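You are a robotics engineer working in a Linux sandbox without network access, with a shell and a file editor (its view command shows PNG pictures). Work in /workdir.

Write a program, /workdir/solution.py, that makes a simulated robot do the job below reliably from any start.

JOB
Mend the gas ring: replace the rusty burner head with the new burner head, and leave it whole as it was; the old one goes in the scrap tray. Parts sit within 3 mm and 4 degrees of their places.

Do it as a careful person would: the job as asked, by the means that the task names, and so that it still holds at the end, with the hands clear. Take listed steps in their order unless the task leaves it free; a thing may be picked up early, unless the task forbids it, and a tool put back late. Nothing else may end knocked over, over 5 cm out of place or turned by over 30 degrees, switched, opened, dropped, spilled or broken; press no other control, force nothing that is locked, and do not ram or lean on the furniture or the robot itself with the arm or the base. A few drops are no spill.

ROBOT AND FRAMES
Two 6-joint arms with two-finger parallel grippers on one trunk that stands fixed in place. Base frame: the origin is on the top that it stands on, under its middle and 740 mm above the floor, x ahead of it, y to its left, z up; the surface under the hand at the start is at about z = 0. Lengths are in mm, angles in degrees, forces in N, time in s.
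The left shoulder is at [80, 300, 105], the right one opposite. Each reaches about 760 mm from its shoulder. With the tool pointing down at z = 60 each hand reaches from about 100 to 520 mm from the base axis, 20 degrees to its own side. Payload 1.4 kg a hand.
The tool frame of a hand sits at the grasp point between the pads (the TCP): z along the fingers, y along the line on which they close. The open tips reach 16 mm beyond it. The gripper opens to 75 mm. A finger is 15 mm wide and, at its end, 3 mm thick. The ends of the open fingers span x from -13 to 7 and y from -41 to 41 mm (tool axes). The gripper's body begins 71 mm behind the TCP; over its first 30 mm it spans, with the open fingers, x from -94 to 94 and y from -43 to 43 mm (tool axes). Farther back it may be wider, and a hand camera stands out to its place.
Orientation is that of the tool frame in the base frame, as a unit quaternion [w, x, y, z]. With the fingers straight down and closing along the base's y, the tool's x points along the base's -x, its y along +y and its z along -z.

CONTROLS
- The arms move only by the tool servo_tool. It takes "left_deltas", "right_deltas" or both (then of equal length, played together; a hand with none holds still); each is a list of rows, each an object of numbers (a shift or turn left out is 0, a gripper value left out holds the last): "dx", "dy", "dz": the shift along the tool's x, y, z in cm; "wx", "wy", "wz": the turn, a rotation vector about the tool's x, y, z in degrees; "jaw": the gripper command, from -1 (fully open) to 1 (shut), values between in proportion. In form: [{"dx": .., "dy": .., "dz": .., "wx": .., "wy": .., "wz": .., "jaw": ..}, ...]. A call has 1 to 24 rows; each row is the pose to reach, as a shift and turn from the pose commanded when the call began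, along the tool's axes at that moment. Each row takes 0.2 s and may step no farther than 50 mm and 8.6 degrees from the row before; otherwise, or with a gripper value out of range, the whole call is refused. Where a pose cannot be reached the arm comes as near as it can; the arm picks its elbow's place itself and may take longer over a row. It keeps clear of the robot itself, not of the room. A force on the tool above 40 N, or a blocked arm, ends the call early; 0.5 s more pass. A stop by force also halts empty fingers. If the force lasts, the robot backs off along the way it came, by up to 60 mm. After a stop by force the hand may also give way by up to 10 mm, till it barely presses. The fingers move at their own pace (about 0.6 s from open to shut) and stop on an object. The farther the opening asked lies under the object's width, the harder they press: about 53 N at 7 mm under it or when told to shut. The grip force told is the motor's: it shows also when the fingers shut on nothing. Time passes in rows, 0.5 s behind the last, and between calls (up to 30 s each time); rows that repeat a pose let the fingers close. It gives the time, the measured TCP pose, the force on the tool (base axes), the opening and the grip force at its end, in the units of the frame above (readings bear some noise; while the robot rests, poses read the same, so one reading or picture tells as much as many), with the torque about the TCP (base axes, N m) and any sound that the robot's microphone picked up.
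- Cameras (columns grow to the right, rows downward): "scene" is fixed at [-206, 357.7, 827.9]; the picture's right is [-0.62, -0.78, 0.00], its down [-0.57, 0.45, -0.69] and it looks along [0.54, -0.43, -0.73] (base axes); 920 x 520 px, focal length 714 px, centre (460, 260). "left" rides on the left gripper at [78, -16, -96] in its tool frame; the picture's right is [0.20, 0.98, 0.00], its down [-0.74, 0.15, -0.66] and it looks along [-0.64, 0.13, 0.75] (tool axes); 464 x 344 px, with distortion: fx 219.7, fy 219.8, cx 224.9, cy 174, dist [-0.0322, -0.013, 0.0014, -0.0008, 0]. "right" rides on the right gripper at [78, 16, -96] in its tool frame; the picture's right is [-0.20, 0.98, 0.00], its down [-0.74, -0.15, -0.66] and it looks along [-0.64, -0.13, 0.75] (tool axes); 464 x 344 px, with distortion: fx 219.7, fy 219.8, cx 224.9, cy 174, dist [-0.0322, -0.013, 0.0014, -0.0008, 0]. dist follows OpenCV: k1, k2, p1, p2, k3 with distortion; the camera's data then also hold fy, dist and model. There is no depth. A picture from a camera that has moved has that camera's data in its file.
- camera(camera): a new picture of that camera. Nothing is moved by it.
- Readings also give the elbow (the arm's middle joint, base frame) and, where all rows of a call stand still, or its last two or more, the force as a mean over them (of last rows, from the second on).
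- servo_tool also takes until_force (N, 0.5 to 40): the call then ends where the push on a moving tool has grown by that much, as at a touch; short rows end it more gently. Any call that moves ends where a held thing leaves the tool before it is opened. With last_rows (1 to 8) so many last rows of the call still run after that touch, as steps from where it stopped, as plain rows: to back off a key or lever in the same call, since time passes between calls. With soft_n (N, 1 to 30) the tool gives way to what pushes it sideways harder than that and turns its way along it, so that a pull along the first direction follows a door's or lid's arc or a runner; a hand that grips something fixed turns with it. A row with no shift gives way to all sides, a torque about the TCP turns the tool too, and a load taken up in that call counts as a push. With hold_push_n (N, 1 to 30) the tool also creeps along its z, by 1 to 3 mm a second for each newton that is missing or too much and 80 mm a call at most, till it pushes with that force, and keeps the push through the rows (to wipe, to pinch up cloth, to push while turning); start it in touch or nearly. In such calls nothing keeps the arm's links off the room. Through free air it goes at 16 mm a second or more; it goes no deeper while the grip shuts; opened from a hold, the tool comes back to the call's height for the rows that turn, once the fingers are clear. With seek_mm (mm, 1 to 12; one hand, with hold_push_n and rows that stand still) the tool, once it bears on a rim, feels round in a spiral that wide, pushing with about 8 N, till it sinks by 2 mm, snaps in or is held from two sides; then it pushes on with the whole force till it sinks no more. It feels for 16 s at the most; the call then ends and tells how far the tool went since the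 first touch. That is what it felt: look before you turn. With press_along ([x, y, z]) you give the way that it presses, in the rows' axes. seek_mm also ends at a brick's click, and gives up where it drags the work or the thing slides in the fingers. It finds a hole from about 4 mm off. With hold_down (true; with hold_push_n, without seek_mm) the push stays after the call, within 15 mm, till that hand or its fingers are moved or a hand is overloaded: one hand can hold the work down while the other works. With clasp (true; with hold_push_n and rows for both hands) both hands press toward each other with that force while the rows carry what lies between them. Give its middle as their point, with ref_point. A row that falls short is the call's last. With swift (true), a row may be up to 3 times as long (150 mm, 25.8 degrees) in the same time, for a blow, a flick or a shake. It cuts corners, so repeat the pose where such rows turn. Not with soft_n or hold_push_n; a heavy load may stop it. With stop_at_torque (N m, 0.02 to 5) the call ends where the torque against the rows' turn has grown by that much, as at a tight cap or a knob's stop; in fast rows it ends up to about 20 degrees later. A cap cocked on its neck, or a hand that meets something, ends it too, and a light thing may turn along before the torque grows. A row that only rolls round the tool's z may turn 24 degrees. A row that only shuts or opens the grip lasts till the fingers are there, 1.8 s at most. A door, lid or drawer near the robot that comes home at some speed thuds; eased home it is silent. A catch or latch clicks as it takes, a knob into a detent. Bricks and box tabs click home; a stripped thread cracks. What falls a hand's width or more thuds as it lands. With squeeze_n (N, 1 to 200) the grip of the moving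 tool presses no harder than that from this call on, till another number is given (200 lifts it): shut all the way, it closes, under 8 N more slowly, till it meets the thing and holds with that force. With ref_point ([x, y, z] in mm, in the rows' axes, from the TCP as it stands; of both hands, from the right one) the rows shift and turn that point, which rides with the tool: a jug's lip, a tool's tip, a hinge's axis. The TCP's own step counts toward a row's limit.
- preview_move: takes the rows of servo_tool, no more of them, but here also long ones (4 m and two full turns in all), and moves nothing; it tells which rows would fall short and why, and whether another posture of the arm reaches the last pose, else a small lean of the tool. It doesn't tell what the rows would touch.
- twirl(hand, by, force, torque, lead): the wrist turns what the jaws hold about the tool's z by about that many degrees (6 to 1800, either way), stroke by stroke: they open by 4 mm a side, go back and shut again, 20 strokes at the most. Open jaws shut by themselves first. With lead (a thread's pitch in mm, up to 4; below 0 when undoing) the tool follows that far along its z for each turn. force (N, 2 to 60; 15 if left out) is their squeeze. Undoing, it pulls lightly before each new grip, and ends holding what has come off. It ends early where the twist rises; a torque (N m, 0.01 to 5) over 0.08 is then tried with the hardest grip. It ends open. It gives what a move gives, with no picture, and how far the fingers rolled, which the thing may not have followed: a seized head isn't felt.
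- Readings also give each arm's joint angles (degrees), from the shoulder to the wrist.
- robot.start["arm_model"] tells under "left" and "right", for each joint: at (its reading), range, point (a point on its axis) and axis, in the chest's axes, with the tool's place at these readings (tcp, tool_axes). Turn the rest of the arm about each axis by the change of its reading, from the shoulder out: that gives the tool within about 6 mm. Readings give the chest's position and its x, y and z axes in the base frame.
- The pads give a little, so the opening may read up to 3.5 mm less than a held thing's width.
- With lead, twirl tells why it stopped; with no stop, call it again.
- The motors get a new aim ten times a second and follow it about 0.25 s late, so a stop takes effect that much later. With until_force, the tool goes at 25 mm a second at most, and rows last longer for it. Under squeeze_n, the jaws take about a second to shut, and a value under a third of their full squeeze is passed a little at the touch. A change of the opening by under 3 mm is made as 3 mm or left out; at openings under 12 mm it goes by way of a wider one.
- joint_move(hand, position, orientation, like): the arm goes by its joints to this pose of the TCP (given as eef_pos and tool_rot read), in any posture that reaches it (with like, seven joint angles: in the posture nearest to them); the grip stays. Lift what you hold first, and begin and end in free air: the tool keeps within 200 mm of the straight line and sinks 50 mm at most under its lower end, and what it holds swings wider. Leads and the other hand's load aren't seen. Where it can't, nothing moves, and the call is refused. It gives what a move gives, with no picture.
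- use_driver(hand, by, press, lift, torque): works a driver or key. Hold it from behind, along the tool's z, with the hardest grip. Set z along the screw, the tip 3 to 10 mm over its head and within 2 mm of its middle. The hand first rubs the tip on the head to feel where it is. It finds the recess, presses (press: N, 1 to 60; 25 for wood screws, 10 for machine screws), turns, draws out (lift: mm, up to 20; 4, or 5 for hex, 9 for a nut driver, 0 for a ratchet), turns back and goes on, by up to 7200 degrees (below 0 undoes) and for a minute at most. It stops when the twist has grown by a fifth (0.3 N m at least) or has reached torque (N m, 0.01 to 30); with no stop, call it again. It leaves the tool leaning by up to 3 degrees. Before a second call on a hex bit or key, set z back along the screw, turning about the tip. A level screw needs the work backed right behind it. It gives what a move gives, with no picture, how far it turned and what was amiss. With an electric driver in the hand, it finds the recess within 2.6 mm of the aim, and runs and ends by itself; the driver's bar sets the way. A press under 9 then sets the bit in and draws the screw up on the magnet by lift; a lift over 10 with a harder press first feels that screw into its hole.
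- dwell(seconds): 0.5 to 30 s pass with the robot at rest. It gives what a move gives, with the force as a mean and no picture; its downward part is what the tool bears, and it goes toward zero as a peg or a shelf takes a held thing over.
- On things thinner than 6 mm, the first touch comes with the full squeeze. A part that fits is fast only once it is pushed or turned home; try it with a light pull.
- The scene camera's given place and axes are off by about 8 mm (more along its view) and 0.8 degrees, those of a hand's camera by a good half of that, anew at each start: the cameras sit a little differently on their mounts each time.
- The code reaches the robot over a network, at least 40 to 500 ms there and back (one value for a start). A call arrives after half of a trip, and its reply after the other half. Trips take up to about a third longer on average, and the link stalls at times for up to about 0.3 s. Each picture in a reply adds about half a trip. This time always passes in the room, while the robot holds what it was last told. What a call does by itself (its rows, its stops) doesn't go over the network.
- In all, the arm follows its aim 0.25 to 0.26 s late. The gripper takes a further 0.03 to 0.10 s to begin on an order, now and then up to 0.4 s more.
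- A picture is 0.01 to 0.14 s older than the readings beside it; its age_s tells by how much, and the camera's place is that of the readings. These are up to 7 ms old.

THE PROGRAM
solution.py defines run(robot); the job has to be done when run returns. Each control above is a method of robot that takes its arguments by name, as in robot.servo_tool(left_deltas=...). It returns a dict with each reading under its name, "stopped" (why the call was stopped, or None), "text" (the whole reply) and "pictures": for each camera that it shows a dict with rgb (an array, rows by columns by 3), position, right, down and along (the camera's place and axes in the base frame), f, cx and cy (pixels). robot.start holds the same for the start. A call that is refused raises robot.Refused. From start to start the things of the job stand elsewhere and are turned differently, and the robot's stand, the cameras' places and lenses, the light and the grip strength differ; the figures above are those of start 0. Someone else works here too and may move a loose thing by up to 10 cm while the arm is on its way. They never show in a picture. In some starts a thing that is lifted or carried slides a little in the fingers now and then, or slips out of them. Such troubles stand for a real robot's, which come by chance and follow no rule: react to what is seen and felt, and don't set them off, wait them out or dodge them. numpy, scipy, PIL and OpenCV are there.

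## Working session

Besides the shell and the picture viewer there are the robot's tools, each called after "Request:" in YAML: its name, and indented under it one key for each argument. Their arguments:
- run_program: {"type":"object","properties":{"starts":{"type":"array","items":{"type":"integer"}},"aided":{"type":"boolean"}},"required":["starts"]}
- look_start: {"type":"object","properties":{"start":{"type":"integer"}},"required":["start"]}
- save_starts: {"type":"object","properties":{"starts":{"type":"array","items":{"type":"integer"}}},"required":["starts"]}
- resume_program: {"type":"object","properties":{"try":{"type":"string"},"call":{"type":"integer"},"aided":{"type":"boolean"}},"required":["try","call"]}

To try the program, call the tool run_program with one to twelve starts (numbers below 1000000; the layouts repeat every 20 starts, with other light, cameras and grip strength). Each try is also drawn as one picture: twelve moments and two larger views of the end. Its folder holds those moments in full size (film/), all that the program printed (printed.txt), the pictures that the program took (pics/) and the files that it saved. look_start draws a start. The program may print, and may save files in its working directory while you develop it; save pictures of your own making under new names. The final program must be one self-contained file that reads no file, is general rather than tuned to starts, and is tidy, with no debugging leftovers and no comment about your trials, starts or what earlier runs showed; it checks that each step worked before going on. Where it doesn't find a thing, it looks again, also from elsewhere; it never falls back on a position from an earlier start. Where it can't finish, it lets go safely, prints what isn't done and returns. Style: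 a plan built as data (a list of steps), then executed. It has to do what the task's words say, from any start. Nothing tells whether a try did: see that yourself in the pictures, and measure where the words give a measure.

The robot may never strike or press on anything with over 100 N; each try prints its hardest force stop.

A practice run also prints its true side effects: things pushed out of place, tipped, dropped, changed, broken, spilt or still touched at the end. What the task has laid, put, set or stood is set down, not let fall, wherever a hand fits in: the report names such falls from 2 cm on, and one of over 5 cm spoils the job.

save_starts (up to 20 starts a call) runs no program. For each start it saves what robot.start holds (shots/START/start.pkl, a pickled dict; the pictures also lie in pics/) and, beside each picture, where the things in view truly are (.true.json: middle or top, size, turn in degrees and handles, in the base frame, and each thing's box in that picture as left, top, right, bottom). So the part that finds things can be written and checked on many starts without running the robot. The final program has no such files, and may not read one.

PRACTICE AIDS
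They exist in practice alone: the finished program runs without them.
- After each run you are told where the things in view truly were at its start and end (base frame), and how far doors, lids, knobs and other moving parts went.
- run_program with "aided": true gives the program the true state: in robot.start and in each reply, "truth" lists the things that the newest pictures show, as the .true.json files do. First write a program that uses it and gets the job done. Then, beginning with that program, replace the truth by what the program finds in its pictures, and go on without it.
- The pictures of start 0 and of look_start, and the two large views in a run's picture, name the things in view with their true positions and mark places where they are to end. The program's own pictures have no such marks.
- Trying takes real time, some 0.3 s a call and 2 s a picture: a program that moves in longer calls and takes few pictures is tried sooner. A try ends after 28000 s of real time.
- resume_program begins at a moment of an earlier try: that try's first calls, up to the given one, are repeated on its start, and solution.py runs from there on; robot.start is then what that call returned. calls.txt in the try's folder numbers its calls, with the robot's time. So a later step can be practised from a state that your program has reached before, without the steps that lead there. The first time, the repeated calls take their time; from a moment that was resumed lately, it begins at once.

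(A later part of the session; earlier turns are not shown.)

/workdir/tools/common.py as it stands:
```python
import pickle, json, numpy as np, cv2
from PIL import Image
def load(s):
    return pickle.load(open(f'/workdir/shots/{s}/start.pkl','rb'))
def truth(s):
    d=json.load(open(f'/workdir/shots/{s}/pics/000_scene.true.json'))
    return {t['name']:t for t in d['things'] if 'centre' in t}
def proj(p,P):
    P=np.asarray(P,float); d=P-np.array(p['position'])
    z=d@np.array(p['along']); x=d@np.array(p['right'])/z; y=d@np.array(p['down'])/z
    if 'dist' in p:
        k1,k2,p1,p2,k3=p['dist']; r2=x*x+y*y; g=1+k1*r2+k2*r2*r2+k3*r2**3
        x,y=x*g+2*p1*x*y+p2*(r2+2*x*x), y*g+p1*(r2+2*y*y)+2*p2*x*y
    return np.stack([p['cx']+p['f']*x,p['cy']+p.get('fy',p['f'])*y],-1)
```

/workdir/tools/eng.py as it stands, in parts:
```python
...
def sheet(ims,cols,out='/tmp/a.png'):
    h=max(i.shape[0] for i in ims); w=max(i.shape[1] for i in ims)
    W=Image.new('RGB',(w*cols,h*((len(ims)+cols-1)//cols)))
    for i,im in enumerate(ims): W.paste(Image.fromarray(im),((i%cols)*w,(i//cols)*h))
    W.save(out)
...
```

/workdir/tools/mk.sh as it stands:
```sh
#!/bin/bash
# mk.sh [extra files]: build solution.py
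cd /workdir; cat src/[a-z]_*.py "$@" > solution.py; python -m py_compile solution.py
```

Request:
run_program:
  starts: [92,93,94,95,96,97,98,99,100,101,102,103]

```text
start 92: the program ran to its end; ended at 2250 s after 457 calls; force stops 0; side effects: none; picture: runs/026_start92/film.png
truly, at the start (base frame, mm): gas ring middle [314.0, 215.0, 39.0], turned -113.0 degrees; new burner head middle [379.0, -14.0, 17.0], turned -79.0 degrees; flame ring middle [303.0, 219.0, 94.0], turned -113.0 degrees; burner cap middle [303.0, 219.0, 99.0], turned -113.0 degrees; pan support middle [303.0, 219.0, 93.0], turned -113.0 degrees; rusty burner head middle [303.0, 219.0, 79.0], turned -113.0 degrees; scrap tray middle [247.0, -238.0, 16.0], turned -58.0 degrees; gas ring knob middle [171.0, 210.0, 34.0], turned to 0.0 degrees (shut 0.0, open 90.0); leaflet middle [586.0, 100.0, 133.0], turned -90.0 degrees
truly, at the end (base frame, mm): gas ring middle [314.0, 215.0, 39.0], turned -113.0 degrees; new burner head middle [379.0, -14.0, 17.0], turned -79.0 degrees; flame ring middle [303.0, 219.0, 94.0], turned -113.0 degrees; burner cap middle [306.0, 567.0, 11.0], turned 75.0 degrees; pan support middle [402.0, 440.0, 31.0], turned -120.0 degrees; rusty burner head middle [303.0, 219.0, 79.0], turned -113.0 degrees; scrap tray top [247.0, -238.0, 4.0], turned -58.0 degrees; scrap tray middle [247.0, -238.0, 16.0], turned -58.0 degrees; gas ring knob middle [171.0, 210.0, 34.0], turned to 0.0 degrees (shut 0.0, open 90.0); leaflet middle [586.0, 100.0, 133.0], turned -90.0 degrees
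truly, parts that move: gas ring knob turns from 0 (shut) to 90 (open) degrees: 0 at the start, 0 to 0 on the way, 0 at the end
Trouble: the left arm was stopped: stopped in row 7 (left hand): the held thing left the tool; the commanded pose is now the measured one.
Trouble: the burner cap was not found.
Trouble: the burner cap was not found.
Trouble: the burner cap was not found.
Trouble: the burner cap was not found.
Trouble: the burner cap was not found.
Not done: the burner cap is still to go to the table.
Not done: the flame ring is still to go to the table.
Not done: the rusty burner head is still to go to the scrap tray.
Not done: the new burner head is still to go to the gas ring.
Not done: the flame ring is still to go to the gas ring.
Not done: the burner cap is still to go to the gas ring.
Not done: the pan support is still to go to the gas ring.

start 93: the program ran to its end; ended at 319 s after 230 calls; force stops 0; side effects: none; picture: runs/026_start93/film.png
truly, at the start (base frame, mm): gas ring middle [321.0, 112.0, 39.0], turned -76.0 degrees; new burner head middle [290.0, -115.0, 17.0], turned -176.0 degrees; flame ring middle [309.0, 109.0, 94.0], turned -76.0 degrees; burner cap middle [309.0, 109.0, 99.0], turned -76.0 degrees; pan support middle [309.0, 109.0, 93.0], turned -76.0 degrees; rusty burner head middle [309.0, 109.0, 79.0], turned -76.0 degrees; scrap tray top [488.0, -207.0, 4.0], turned -95.0 degrees; scrap tray middle [488.0, -207.0, 16.0], turned -95.0 degrees; leaflet middle [637.0, 97.0, 133.0], turned -91.0 degrees; gas ring knob middle [209.0, 21.0, 34.0], turned to 0.0 degrees (shut 0.0, open 90.0)
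truly, at the end (base frame, mm): gas ring middle [321.0, 112.0, 39.0], turned -76.0 degrees; new burner head middle [310.0, 109.0, 79.0], turned -70.0 degrees; flame ring middle [309.0, 109.0, 94.0], turned -83.0 degrees; burner cap middle [310.0, 108.0, 99.0], turned -83.0 degrees; pan support middle [310.0, 108.0, 93.0], turned -76.0 degrees; rusty burner head middle [491.0, -209.0, 21.0], turned -124.0 degrees; scrap tray top [488.0, -207.0, 4.0], turned -95.0 degrees; scrap tray middle [488.0, -207.0, 16.0], turned -95.0 degrees; gas ring knob middle [210.0, 21.0, 34.0], turned to 0.0 degrees (shut 0.0, open 90.0); leaflet middle [637.0, 97.0, 133.0], turned -91.0 degrees
truly, parts that move: gas ring knob turns from 0 (shut) to 90 (open) degrees: 0 at the start, 0 to 0 on the way, 0 at the end
Trouble: the left arm was stopped: stopped in row 9 (left hand): the held thing left the tool; the commanded pose is now the measured one.

start 94: the program ran to its end; ended at 435 s after 275 calls; force stops 0; side effects: none; picture: runs/026_start94/film.png
truly, at the start (base frame, mm): gas ring middle [314.0, 94.0, 39.0], turned -68.0 degrees; new burner head middle [446.0, -156.0, 17.0], turned -106.0 degrees; flame ring middle [303.0, 89.0, 94.0], turned -68.0 degrees; burner cap middle [303.0, 89.0, 99.0], turned -68.0 degrees; pan support middle [303.0, 89.0, 93.0], turned -68.0 degrees; rusty burner head middle [303.0, 89.0, 79.0], turned -68.0 degrees; scrap tray top [439.0, -290.0, 4.0], turned -82.0 degrees; scrap tray middle [439.0, -290.0, 16.0], turned -82.0 degrees; leaflet middle [589.0, 129.0, 133.0], turned -89.0 degrees; gas ring knob middle [215.0, -10.0, 34.0], turned to 0.0 degrees (shut 0.0, open 90.0)
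truly, at the end (base frame, mm): gas ring middle [314.0, 94.0, 39.0], turned -68.0 degrees; new burner head middle [303.0, 90.0, 79.0], turned -89.0 degrees; flame ring middle [304.0, 90.0, 94.0], turned -76.0 degrees; burner cap middle [303.0, 89.0, 99.0], turned -68.0 degrees; pan support middle [305.0, 90.0, 93.0], turned -68.0 degrees; rusty burner head middle [442.0, -290.0, 21.0], turned -126.0 degrees; scrap tray top [439.0, -290.0, 4.0], turned -82.0 degrees; scrap tray middle [439.0, -290.0, 16.0], turned -82.0 degrees; leaflet middle [589.0, 129.0, 133.0], turned -89.0 degrees; gas ring knob middle [215.0, -10.0, 34.0], turned to 0.0 degrees (shut 0.0, open 90.0)
truly, parts that move: gas ring knob turns from 0 (shut) to 90 (open) degrees: 0 at the start, 0 to 0 on the way, 0 at the end

start 95: the program ran to its end; ended at 697 s after 544 calls; force stops 0; side effects: none; picture: runs/026_start95/film.png
truly, at the start (base frame, mm): gas ring middle [280.0, 262.0, 39.0], turned -73.0 degrees; new burner head middle [110.0, -14.0, 17.0], turned -32.0 degrees; flame ring middle [268.0, 258.0, 94.0], turned -73.0 degrees; burner cap middle [268.0, 258.0, 99.0], turned -73.0 degrees; pan support middle [269.0, 257.0, 93.0], turned -70.0 degrees; rusty burner head middle [268.0, 258.0, 79.0], turned -73.0 degrees; scrap tray top [467.0, -214.0, 4.0], turned -59.0 degrees; scrap tray middle [467.0, -214.0, 16.0], turned -59.0 degrees; leaflet middle [567.0, 113.0, 133.0], turned -94.0 degrees; gas ring knob middle [173.0, 166.0, 34.0], turned to 0.0 degrees (shut 0.0, open 90.0)
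truly, at the end (base frame, mm): gas ring middle [280.0, 262.0, 39.0], turned -73.0 degrees; new burner head middle [269.0, 258.0, 79.0], turned 81.0 degrees; flame ring middle [269.0, 257.0, 94.0], turned -80.0 degrees; burner cap middle [269.0, 257.0, 99.0], turned -75.0 degrees; pan support middle [256.0, -13.0, 31.0], turned -72.0 degrees; rusty burner head middle [465.0, -217.0, 21.0], turned 112.0 degrees; scrap tray top [467.0, -214.0, 4.0], turned -59.0 degrees; gas ring knob middle [173.0, 166.0, 34.0], turned to 0.0 degrees (shut 0.0, open 90.0); scrap tray middle [467.0, -214.0, 16.0], turned -59.0 degrees; leaflet middle [567.0, 113.0, 133.0], turned -94.0 degrees; bamboo tube middle [332.0, -760.0, 35.0], turned -120.0 degrees; tube lid middle [242.0, -750.0, 15.0], turned 90.0 degrees; bamboo tube middle [422.0, -760.0, 35.0], turned -170.0 degrees
truly, parts that move: gas ring knob turns from 0 (shut) to 90 (open) degrees: 0 at the start, 0 to 0 on the way, 0 at the end
Trouble: the left arm was stopped: stopped in row 4 (left hand): the held thing left the tool; the commanded pose is now the measured one.
Trouble: the place for the pan support is not bare.
Not done: the pan support is still to go to the gas ring.

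start 96: the program ran to its end; ended at 322 s after 257 calls; force stops 0; side effects: none; picture: runs/026_start96/film.png
truly, at the start (base frame, mm): gas ring middle [288.0, 107.0, 39.0], turned -51.0 degrees; new burner head middle [335.0, -157.0, 17.0], turned 150.0 degrees; flame ring middle [278.0, 99.0, 94.0], turned -51.0 degrees; burner cap middle [278.0, 99.0, 99.0], turned -51.0 degrees; pan support middle [278.0, 99.0, 93.0], turned -51.0 degrees; rusty burner head middle [278.0, 99.0, 79.0], turned -51.0 degrees; scrap tray top [507.0, -285.0, 4.0], turned -110.0 degrees; scrap tray middle [507.0, -285.0, 16.0], turned -110.0 degrees; leaflet middle [594.0, 132.0, 133.0], turned -92.0 degrees; gas ring knob middle [225.0, -22.0, 34.0], turned to 0.0 degrees (shut 0.0, open 90.0)
truly, at the end (base frame, mm): gas ring middle [288.0, 107.0, 39.0], turned -51.0 degrees; new burner head middle [279.0, 99.0, 79.0], turned -171.0 degrees; flame ring middle [278.0, 99.0, 94.0], turned -59.0 degrees; burner cap middle [278.0, 99.0, 99.0], turned -52.0 degrees; pan support middle [278.0, 97.0, 93.0], turned -51.0 degrees; rusty burner head middle [510.0, -286.0, 21.0], turned -110.0 degrees; scrap tray top [507.0, -285.0, 4.0], turned -110.0 degrees; scrap tray middle [507.0, -285.0, 16.0], turned -110.0 degrees; gas ring knob middle [225.0, -22.0, 34.0], turned to 0.0 degrees (shut 0.0, open 90.0); leaflet middle [594.0, 132.0, 133.0], turned -92.0 degrees
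truly, parts that move: gas ring knob turns from 0 (shut) to 90 (open) degrees: 0 at the start, 0 to 0 on the way, 0 at the end

start 97: the program ran to its end; ended at 412 s after 275 calls; force stops 0; side effects: none; picture: runs/026_start97/film.png
truly, at the start (base frame, mm): gas ring middle [308.0, 106.0, 39.0], turned -113.0 degrees; new burner head middle [197.0, -130.0, 17.0], turned 26.0 degrees; flame ring middle [297.0, 111.0, 94.0], turned -113.0 degrees; burner cap middle [297.0, 111.0, 99.0], turned -113.0 degrees; pan support middle [297.0, 111.0, 93.0], turned -113.0 degrees; rusty burner head middle [297.0, 111.0, 79.0], turned -113.0 degrees; scrap tray top [433.0, -260.0, 4.0], turned -100.0 degrees; scrap tray middle [433.0, -260.0, 16.0], turned -100.0 degrees; leaflet middle [622.0, 229.0, 133.0], turned -88.0 degrees; gas ring knob middle [165.0, 101.0, 34.0], turned to 0.0 degrees (shut 0.0, open 90.0)
truly, at the end (base frame, mm): gas ring middle [308.0, 106.0, 39.0], turned -113.0 degrees; new burner head middle [298.0, 111.0, 79.0], turned 62.0 degrees; flame ring middle [298.0, 111.0, 94.0], turned -124.0 degrees; burner cap middle [298.0, 111.0, 99.0], turned -134.0 degrees; pan support middle [298.0, 111.0, 93.0], turned -113.0 degrees; rusty burner head middle [437.0, -262.0, 21.0], turned -168.0 degrees; scrap tray top [433.0, -260.0, 4.0], turned -100.0 degrees; scrap tray middle [433.0, -260.0, 16.0], turned -100.0 degrees; gas ring knob middle [165.0, 101.0, 34.0], turned to 0.0 degrees (shut 0.0, open 90.0); leaflet middle [622.0, 229.0, 133.0], turned -88.0 degrees; tube lid middle [292.0, -750.0, 15.0], turned 90.0 degrees; bamboo tube middle [382.0, -760.0, 35.0], turned -120.0 degrees
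truly, parts that move: gas ring knob turns from 0 (shut) to 90 (open) degrees: 0 at the start, 0 to 0 on the way, 0 at the end
Trouble: the left arm was stopped: stopped in row 6 (left hand): the held thing left the tool; the commanded pose is now the measured one.

start 98: the program ran to its end; ended at 391 s after 250 calls; force stops 0; side effects: none; picture: runs/026_start98/film.png
truly, at the start (base frame, mm): gas ring middle [247.0, 17.0, 39.0], turned -110.0 degrees; new burner head middle [279.0, -221.0, 17.0], turned -133.0 degrees; flame ring middle [236.0, 21.0, 94.0], turned -110.0 degrees; burner cap middle [236.0, 21.0, 99.0], turned -110.0 degrees; pan support middle [236.0, 21.0, 93.0], turned -110.0 degrees; rusty burner head middle [236.0, 21.0, 79.0], turned -110.0 degrees; scrap tray top [481.0, -292.0, 4.0], turned -116.0 degrees; scrap tray middle [481.0, -292.0, 16.0], turned -116.0 degrees; leaflet middle [612.0, 151.0, 133.0], turned -95.0 degrees; gas ring knob middle [104.0, 6.0, 34.0], turned to 0.0 degrees (shut 0.0, open 90.0)
truly, at the end (base frame, mm): gas ring middle [247.0, 17.0, 39.0], turned -110.0 degrees; new burner head middle [236.0, 22.0, 79.0], turned -91.0 degrees; flame ring middle [235.0, 21.0, 94.0], turned -116.0 degrees; burner cap middle [236.0, 21.0, 99.0], turned -112.0 degrees; pan support middle [235.0, 20.0, 93.0], turned -110.0 degrees; rusty burner head middle [479.0, -297.0, 21.0], turned -170.0 degrees; scrap tray top [481.0, -292.0, 4.0], turned -116.0 degrees; scrap tray middle [481.0, -292.0, 16.0], turned -116.0 degrees; leaflet middle [612.0, 151.0, 133.0], turned -95.0 degrees
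truly, parts that move: gas ring knob turns from 0 (shut) to 90 (open) degrees: 0 at the start, 0 to 0 on the way, 0 at the end

start 99: the program ran to its end; ended at 355 s after 268 calls; force stops 0; side effects: none; picture: runs/026_start99/film.png
truly, at the start (base frame, mm): gas ring middle [299.0, 166.0, 39.0], turned -98.0 degrees; new burner head middle [165.0, -25.0, 17.0], turned 176.0 degrees; flame ring middle [288.0, 167.0, 94.0], turned -98.0 degrees; burner cap middle [288.0, 167.0, 99.0], turned -98.0 degrees; pan support middle [288.0, 167.0, 93.0], turned -98.0 degrees; rusty burner head middle [288.0, 167.0, 79.0], turned -98.0 degrees; scrap tray top [319.0, -248.0, 4.0], turned -80.0 degrees; scrap tray middle [319.0, -248.0, 16.0], turned -80.0 degrees; leaflet middle [609.0, 80.0, 133.0], turned -89.0 degrees; gas ring knob middle [162.0, 125.0, 34.0], turned to 0.0 degrees (shut 0.0, open 90.0)
truly, at the end (base frame, mm): gas ring middle [299.0, 166.0, 39.0], turned -98.0 degrees; new burner head middle [288.0, 168.0, 79.0], turned -103.0 degrees; flame ring middle [289.0, 167.0, 94.0], turned -93.0 degrees; burner cap middle [289.0, 167.0, 99.0], turned -99.0 degrees; pan support middle [289.0, 166.0, 93.0], turned -99.0 degrees; rusty burner head middle [320.0, -251.0, 21.0], turned -158.0 degrees; scrap tray top [319.0, -248.0, 4.0], turned -79.0 degrees; scrap tray middle [319.0, -248.0, 16.0], turned -79.0 degrees; gas ring knob middle [162.0, 125.0, 34.0], turned to 0.0 degrees (shut 0.0, open 90.0); tube lid middle [292.0, -750.0, 15.0], turned 90.0 degrees; bamboo tube middle [382.0, -760.0, 35.0], turned -120.0 degrees; bamboo tube middle [472.0, -760.0, 35.0], turned -170.0 degrees
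truly, parts that move: gas ring knob turns from 0 (shut) to 90 (open) degrees: 0 at the start, 0 to 0 on the way, 0 at the end

start 100: the program ran to its end; ended at 359 s after 280 calls; force stops 0; side effects: none; picture: runs/026_start100/film.png
truly, at the start (base frame, mm): gas ring middle [327.0, 173.0, 39.0], turned -85.0 degrees; new burner head middle [158.0, -84.0, 17.0], turned -86.0 degrees; flame ring middle [315.0, 172.0, 94.0], turned -85.0 degrees; burner cap middle [315.0, 172.0, 99.0], turned -85.0 degrees; pan support middle [315.0, 172.0, 93.0], turned -85.0 degrees; rusty burner head middle [315.0, 172.0, 79.0], turned -85.0 degrees; scrap tray top [378.0, -206.0, 4.0], turned 93.0 degrees; scrap tray middle [378.0, -206.0, 16.0], turned 93.0 degrees; gas ring knob middle [203.0, 103.0, 34.0], turned to 0.0 degrees (shut 0.0, open 90.0); leaflet middle [615.0, 8.0, 133.0], turned -85.0 degrees
truly, at the end (base frame, mm): gas ring middle [327.0, 173.0, 39.0], turned -85.0 degrees; new burner head middle [314.0, 173.0, 79.0], turned 9.0 degrees; flame ring middle [313.0, 172.0, 94.0], turned -92.0 degrees; burner cap middle [315.0, 172.0, 99.0], turned -85.0 degrees; pan support middle [316.0, 171.0, 93.0], turned -85.0 degrees; rusty burner head middle [379.0, -206.0, 21.0], turned -169.0 degrees; scrap tray top [378.0, -206.0, 4.0], turned 93.0 degrees; scrap tray middle [378.0, -206.0, 16.0], turned 93.0 degrees; gas ring knob middle [203.0, 103.0, 34.0], turned to 0.0 degrees (shut 0.0, open 90.0)
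truly, parts that move: gas ring knob turns from 0 (shut) to 90 (open) degrees: 0 at the start, 0 to 0 on the way, 0 at the end

start 101: the program ran to its end; ended at 422 s after 241 calls; force stops 0; side effects: none; picture: runs/026_start101/film.png
truly, at the start (base frame, mm): gas ring middle [336.0, 72.0, 39.0], turned -60.0 degrees; new burner head middle [267.0, -199.0, 17.0], turned 33.0 degrees; flame ring middle [326.0, 66.0, 94.0], turned -60.0 degrees; burner cap middle [326.0, 66.0, 99.0], turned -60.0 degrees; pan support middle [326.0, 66.0, 93.0], turned -60.0 degrees; rusty burner head middle [326.0, 66.0, 79.0], turned -60.0 degrees; scrap tray top [450.0, -299.0, 4.0], turned -117.0 degrees; scrap tray middle [450.0, -299.0, 16.0], turned -117.0 degrees; leaflet middle [632.0, 132.0, 133.0], turned -88.0 degrees; gas ring knob middle [254.0, -45.0, 34.0], turned to 0.0 degrees (shut 0.0, open 90.0)
truly, at the end (base frame, mm): gas ring middle [336.0, 72.0, 39.0], turned -60.0 degrees; new burner head middle [326.0, 67.0, 79.0], turned 63.0 degrees; flame ring middle [325.0, 68.0, 94.0], turned -52.0 degrees; burner cap middle [326.0, 66.0, 99.0], turned -59.0 degrees; pan support middle [327.0, 66.0, 93.0], turned -60.0 degrees; rusty burner head middle [452.0, -300.0, 21.0], turned -108.0 degrees; scrap tray top [450.0, -299.0, 4.0], turned -117.0 degrees; scrap tray middle [450.0, -299.0, 16.0], turned -117.0 degrees; gas ring knob middle [254.0, -45.0, 34.0], turned to 0.0 degrees (shut 0.0, open 90.0); leaflet middle [632.0, 132.0, 133.0], turned -88.0 degrees
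truly, parts that move: gas ring knob turns from 0 (shut) to 90 (open) degrees: 0 at the start, 0 to 0 on the way, 0 at the end

start 102: the program ran to its end; ended at 415 s after 298 calls; force stops 0; side effects: none; picture: runs/026_start102/film.png
truly, at the start (base frame, mm): gas ring middle [356.0, 109.0, 39.0], turned -102.0 degrees; new burner head middle [392.0, -127.0, 17.0], turned -145.0 degrees; flame ring middle [344.0, 112.0, 94.0], turned -102.0 degrees; burner cap middle [344.0, 112.0, 99.0], turned -102.0 degrees; pan support middle [344.0, 112.0, 93.0], turned -102.0 degrees; rusty burner head middle [344.0, 112.0, 79.0], turned -102.0 degrees; scrap tray top [332.0, -348.0, 4.0], turned -57.0 degrees; scrap tray middle [332.0, -348.0, 16.0], turned -57.0 degrees; gas ring knob middle [217.0, 76.0, 34.0], turned to 0.0 degrees (shut 0.0, open 90.0); leaflet middle [637.0, 88.0, 133.0], turned -89.0 degrees
truly, at the end (base frame, mm): gas ring middle [356.0, 109.0, 39.0], turned -102.0 degrees; new burner head middle [345.0, 112.0, 79.0], turned -60.0 degrees; flame ring middle [346.0, 112.0, 94.0], turned -97.0 degrees; burner cap middle [345.0, 111.0, 99.0], turned -102.0 degrees; pan support middle [345.0, 110.0, 93.0], turned -102.0 degrees; rusty burner head middle [333.0, -349.0, 21.0], turned 137.0 degrees; scrap tray top [332.0, -348.0, 4.0], turned -57.0 degrees; scrap tray middle [332.0, -348.0, 16.0], turned -57.0 degrees; gas ring knob middle [217.0, 76.0, 34.0], turned to 0.0 degrees (shut 0.0, open 90.0)
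truly, parts that move: gas ring knob turns from 0 (shut) to 90 (open) degrees: 0 at the start, 0 to 0 on the way, 0 at the end

start 103: the program ran to its end; ended at 318 s after 242 calls; force stops 0; side effects: none; picture: runs/026_start103/film.png
truly, at the start (base frame, mm): gas ring middle [254.0, 80.0, 39.0], turned -123.0 degrees; new burner head middle [320.0, -236.0, 17.0], turned 112.0 degrees; flame ring middle [244.0, 87.0, 94.0], turned -123.0 degrees; burner cap middle [244.0, 87.0, 99.0], turned -123.0 degrees; pan support middle [244.0, 87.0, 93.0], turned -123.0 degrees; rusty burner head middle [244.0, 87.0, 79.0], turned -123.0 degrees; scrap tray top [239.0, -415.0, 4.0], turned -91.0 degrees; scrap tray middle [239.0, -415.0, 16.0], turned -91.0 degrees; leaflet middle [537.0, -48.0, 133.0], turned -91.0 degrees; gas ring knob middle [112.0, 100.0, 34.0], turned to 0.0 degrees (shut 0.0, open 90.0)
truly, at the end (base frame, mm): gas ring middle [254.0, 80.0, 39.0], turned -123.0 degrees; new burner head middle [244.0, 87.0, 79.0], turned 164.0 degrees; flame ring middle [244.0, 88.0, 94.0], turned -128.0 degrees; burner cap middle [244.0, 87.0, 99.0], turned -124.0 degrees; pan support middle [244.0, 86.0, 93.0], turned -123.0 degrees; rusty burner head middle [242.0, -415.0, 21.0], turned 98.0 degrees; scrap tray top [239.0, -415.0, 4.0], turned -91.0 degrees; scrap tray middle [239.0, -415.0, 16.0], turned -91.0 degrees; gas ring knob middle [112.0, 100.0, 34.0], turned to 0.0 degrees (shut 0.0, open 90.0); leaflet middle [537.0, -48.0, 133.0], turned -91.0 degrees
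truly, parts that move: gas ring knob turns from 0 (shut) to 90 (open) degrees: 0 at the start, 0 to 0 on the way, 0 at the end
```

```bash
cd /workdir; awk '{print}' runs/026_start95/calls.txt | sed -n '290,300p' | cut -c1-160; ls runs/026_start92/pics | wc -l; tools/mk.sh exp/dbg.py
```

```text
290 434.5 s servo_tool
291 435.3 s servo_tool
292 435.4 s camera
293 437.5 s servo_tool
294 438.3 s servo_tool
295 439.6 s servo_tool
296 441.0 s servo_tool
297 441.1 s camera
298 442.3 s servo_tool
299 443.3 s servo_tool
300 443.4 s camera
384
```

View /workdir/runs/026_start95/film.png

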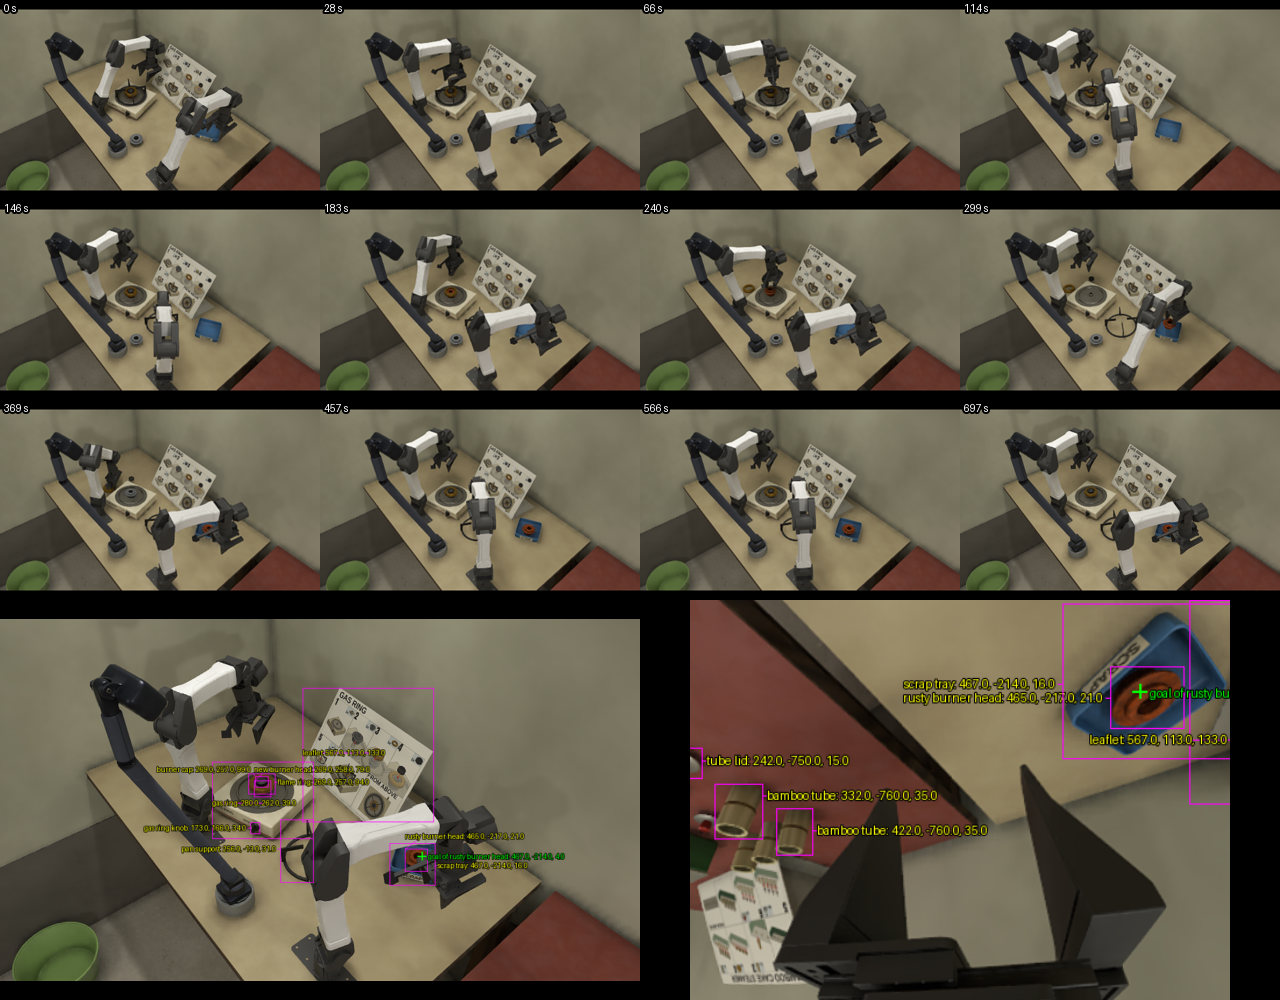

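Request:
run_program:
  starts: [95]

```text
start 95: the program ran to its end; ended at 447 s after 307 calls; force stops 0; side effects: none; picture: runs/027_start95/film.png
truly, at the start (base frame, mm): gas ring middle [280.0, 262.0, 39.0], turned -73.0 degrees; new burner head middle [110.0, -14.0, 17.0], turned -32.0 degrees; flame ring middle [268.0, 258.0, 94.0], turned -73.0 degrees; burner cap middle [268.0, 258.0, 99.0], turned -73.0 degrees; pan support middle [269.0, 257.0, 93.0], turned -70.0 degrees; rusty burner head middle [268.0, 258.0, 79.0], turned -73.0 degrees; scrap tray top [467.0, -214.0, 4.0], turned -59.0 degrees; scrap tray middle [467.0, -214.0, 16.0], turned -59.0 degrees; leaflet middle [567.0, 113.0, 133.0], turned -94.0 degrees; gas ring knob middle [173.0, 166.0, 34.0], turned to 0.0 degrees (shut 0.0, open 90.0)
truly, at the end (base frame, mm): gas ring middle [280.0, 262.0, 39.0], turned -73.0 degrees; new burner head middle [269.0, 259.0, 79.0], turned 80.0 degrees; flame ring middle [268.0, 259.0, 94.0], turned -77.0 degrees; burner cap middle [268.0, 259.0, 99.0], turned -75.0 degrees; pan support middle [271.0, 258.0, 93.0], turned -73.0 degrees; rusty burner head middle [463.0, -221.0, 21.0], turned 112.0 degrees; scrap tray top [467.0, -214.0, 4.0], turned -59.0 degrees; gas ring knob middle [173.0, 166.0, 34.0], turned to 0.0 degrees (shut 0.0, open 90.0); scrap tray middle [467.0, -214.0, 16.0], turned -59.0 degrees; leaflet middle [567.0, 113.0, 133.0], turned -94.0 degrees; bamboo tube middle [332.0, -760.0, 35.0], turned -120.0 degrees; tube lid middle [242.0, -750.0, 15.0], turned 90.0 degrees; bamboo tube middle [422.0, -760.0, 35.0], turned -170.0 degrees
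truly, parts that move: gas ring knob turns from 0 (shut) to 90 (open) degrees: 0 at the start, 0 to 0 on the way, 0 at the end
Trouble: the left arm was stopped: stopped in row 5 (left hand): the held thing left the tool; the commanded pose is now the measured one.
```

```bash
cd /workdir
cat tools/simplan.py; cd tools; python - <<'E'
from eng import *
fs=sorted(glob.glob('/workdir/runs/026_start92/pics/*left.png')); print(len(fs),[f.split('/')[-1] for f in fs[8:20]])
sheet([np.array(Image.open(f).convert('RGB')) for f in fs[9:15]],3)
E
```

```text
from eng import *
import time
from multiprocessing import Pool
cv2.setNumThreads(1)
class R: pass
def world(s):
    d=load(s%20); r=R(); r.start=d; rd=dict(d); arms=[Arm(r,h,rd) for h in('left','right')]
    b=Bench([a.base for a in arms]); t=truth(s%20)
    if s>=20:
        g=np.random.default_rng(s)
        while True:
            t={n:dict(truth(int(g.integers(20)))[n]) for n in ('pan support','gas ring','scrap tray','leaflet','new burner head')}
            for n in t: t[n]['centre']=np.array(t[n]['centre'])+g.normal(0,15,3); t[n]['yaw']+=g.normal(0,2)
            c=Bench([a.base for a in arms]); Q=lambda n,m=None:upright([*t[n]['centre'][:2],0],t[m or n]['yaw'])
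            c.note(c.leaflet,Q('leaflet')@frame([0,-96,0]))
            if c.room(apply(Q('pan support','gas ring'),grid([-120,0,120],[-110,0,110])),[]).min()<20: continue
            c.note(c.stove,Q('pan support','gas ring'))
            if c.room(apply(Q('scrap tray'),grid([-65,0,65],[-65,0,65])),[]).min()<25: continue
            c.note(c.tray,Q('scrap tray'))
            if c.room(Q('new burner head')[None,:3,3],[]).min()>62: break
    P=lambda n:upright([*t[n]['centre'][:2],0],t[n]['yaw'])
    b.note(b.stove,upright([*t['pan support']['centre'][:2],0],t['gas ring']['yaw'])); b.note(b.tray,P('scrap tray'),20); b.note(b.leaflet,P('leaflet')@frame([0,-96,0]),20); b.note(b.things['new burner head'],P('new burner head'),20)
    return b,arms
def one(s):
    b,arms=world(s); pl=Planner(b,arms); out=f'{s:2d}'; t0=time.time(); marks=[]
    for name,place in [('pan support',None),('burner cap',None),('flame ring',None),('rusty burner head',b.tray),('new burner head',b.stove),('flame ring',b.stove),('burner cap',b.stove),('pan support',b.stove)]:
        p=b.things[name]
        for k in range(3):
            try: leg=pl.next_leg(p,place,arms)
            except Failure as e: out+=' FAIL '+name; return out,marks,b
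            lean=180-tilt_of(leg.grip); dy=[wrap(heading(-(x@leg.grip)[:3,0])-leg.arm.bearing(x[:3,3])) for x in (p.pose,leg.target)]
            out+=f' |{name[:3]} {leg.arm.side[0].upper()}{lean:.0f} {leg.cost:.1f} {dy[0]:.0f}/{dy[1]:.0f}'+(f' ({leg.target[0,3]:.0f},{leg.target[1,3]:.0f})' if leg.place is None else '')
            if p in b.stack: b.stack.remove(p)
            if name.startswith('new') and k==0: marks.append((p.pose[:2,3],36,(90,90,255)))
            p.pose=None; b.note(p,leg.target); p.taken=leg.grip
            if leg.place is None: marks.append((leg.target[:2,3],p.radius,(0,0,0) if place is None else (255,0,0)))
            if leg.place is b.stove: b.stack.append(p)
            if leg.place is place: break
    return out+f' {time.time()-t0:.0f}s',marks,b
if __name__=='__main__':
    ims=[]
    lo,hi=map(int,sys.argv[1:3])
    for s,(r,marks,b) in enumerate(Pool(2).imap(one,range(lo,hi)),lo):
        if s>=20 and 'FAIL' not in r: continue
        print(r); G=grid(np.arange(700,-70,-4.),np.arange(650,-600,-4.))
        for t in b.things.values(): t.doubt=0
        im=np.where((b.room(G,[])<=0)[:,None],150,240).repeat(3,1).astype(np.uint8).reshape(193,-1,3).copy()
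        for c,rad,col in marks: cv2.circle(im,(int((650-c[1])/4),int((700-c[0])/4)),int(rad//4),col,1)
        cv2.putText(im,str(s),(3,15),0,0.5,(0,0,0),1); im[:,0]=0; im[0]=0; ims.append(im)
    sheet(ims,5)
189 ['044_left.png', '048_left.png', '057_left.png', '060_left.png', '063_left.png', '066_left.png', '069_left.png', '072_left.png', '075_left.png', '078_left.png', '081_left.png', '084_left.png']
```

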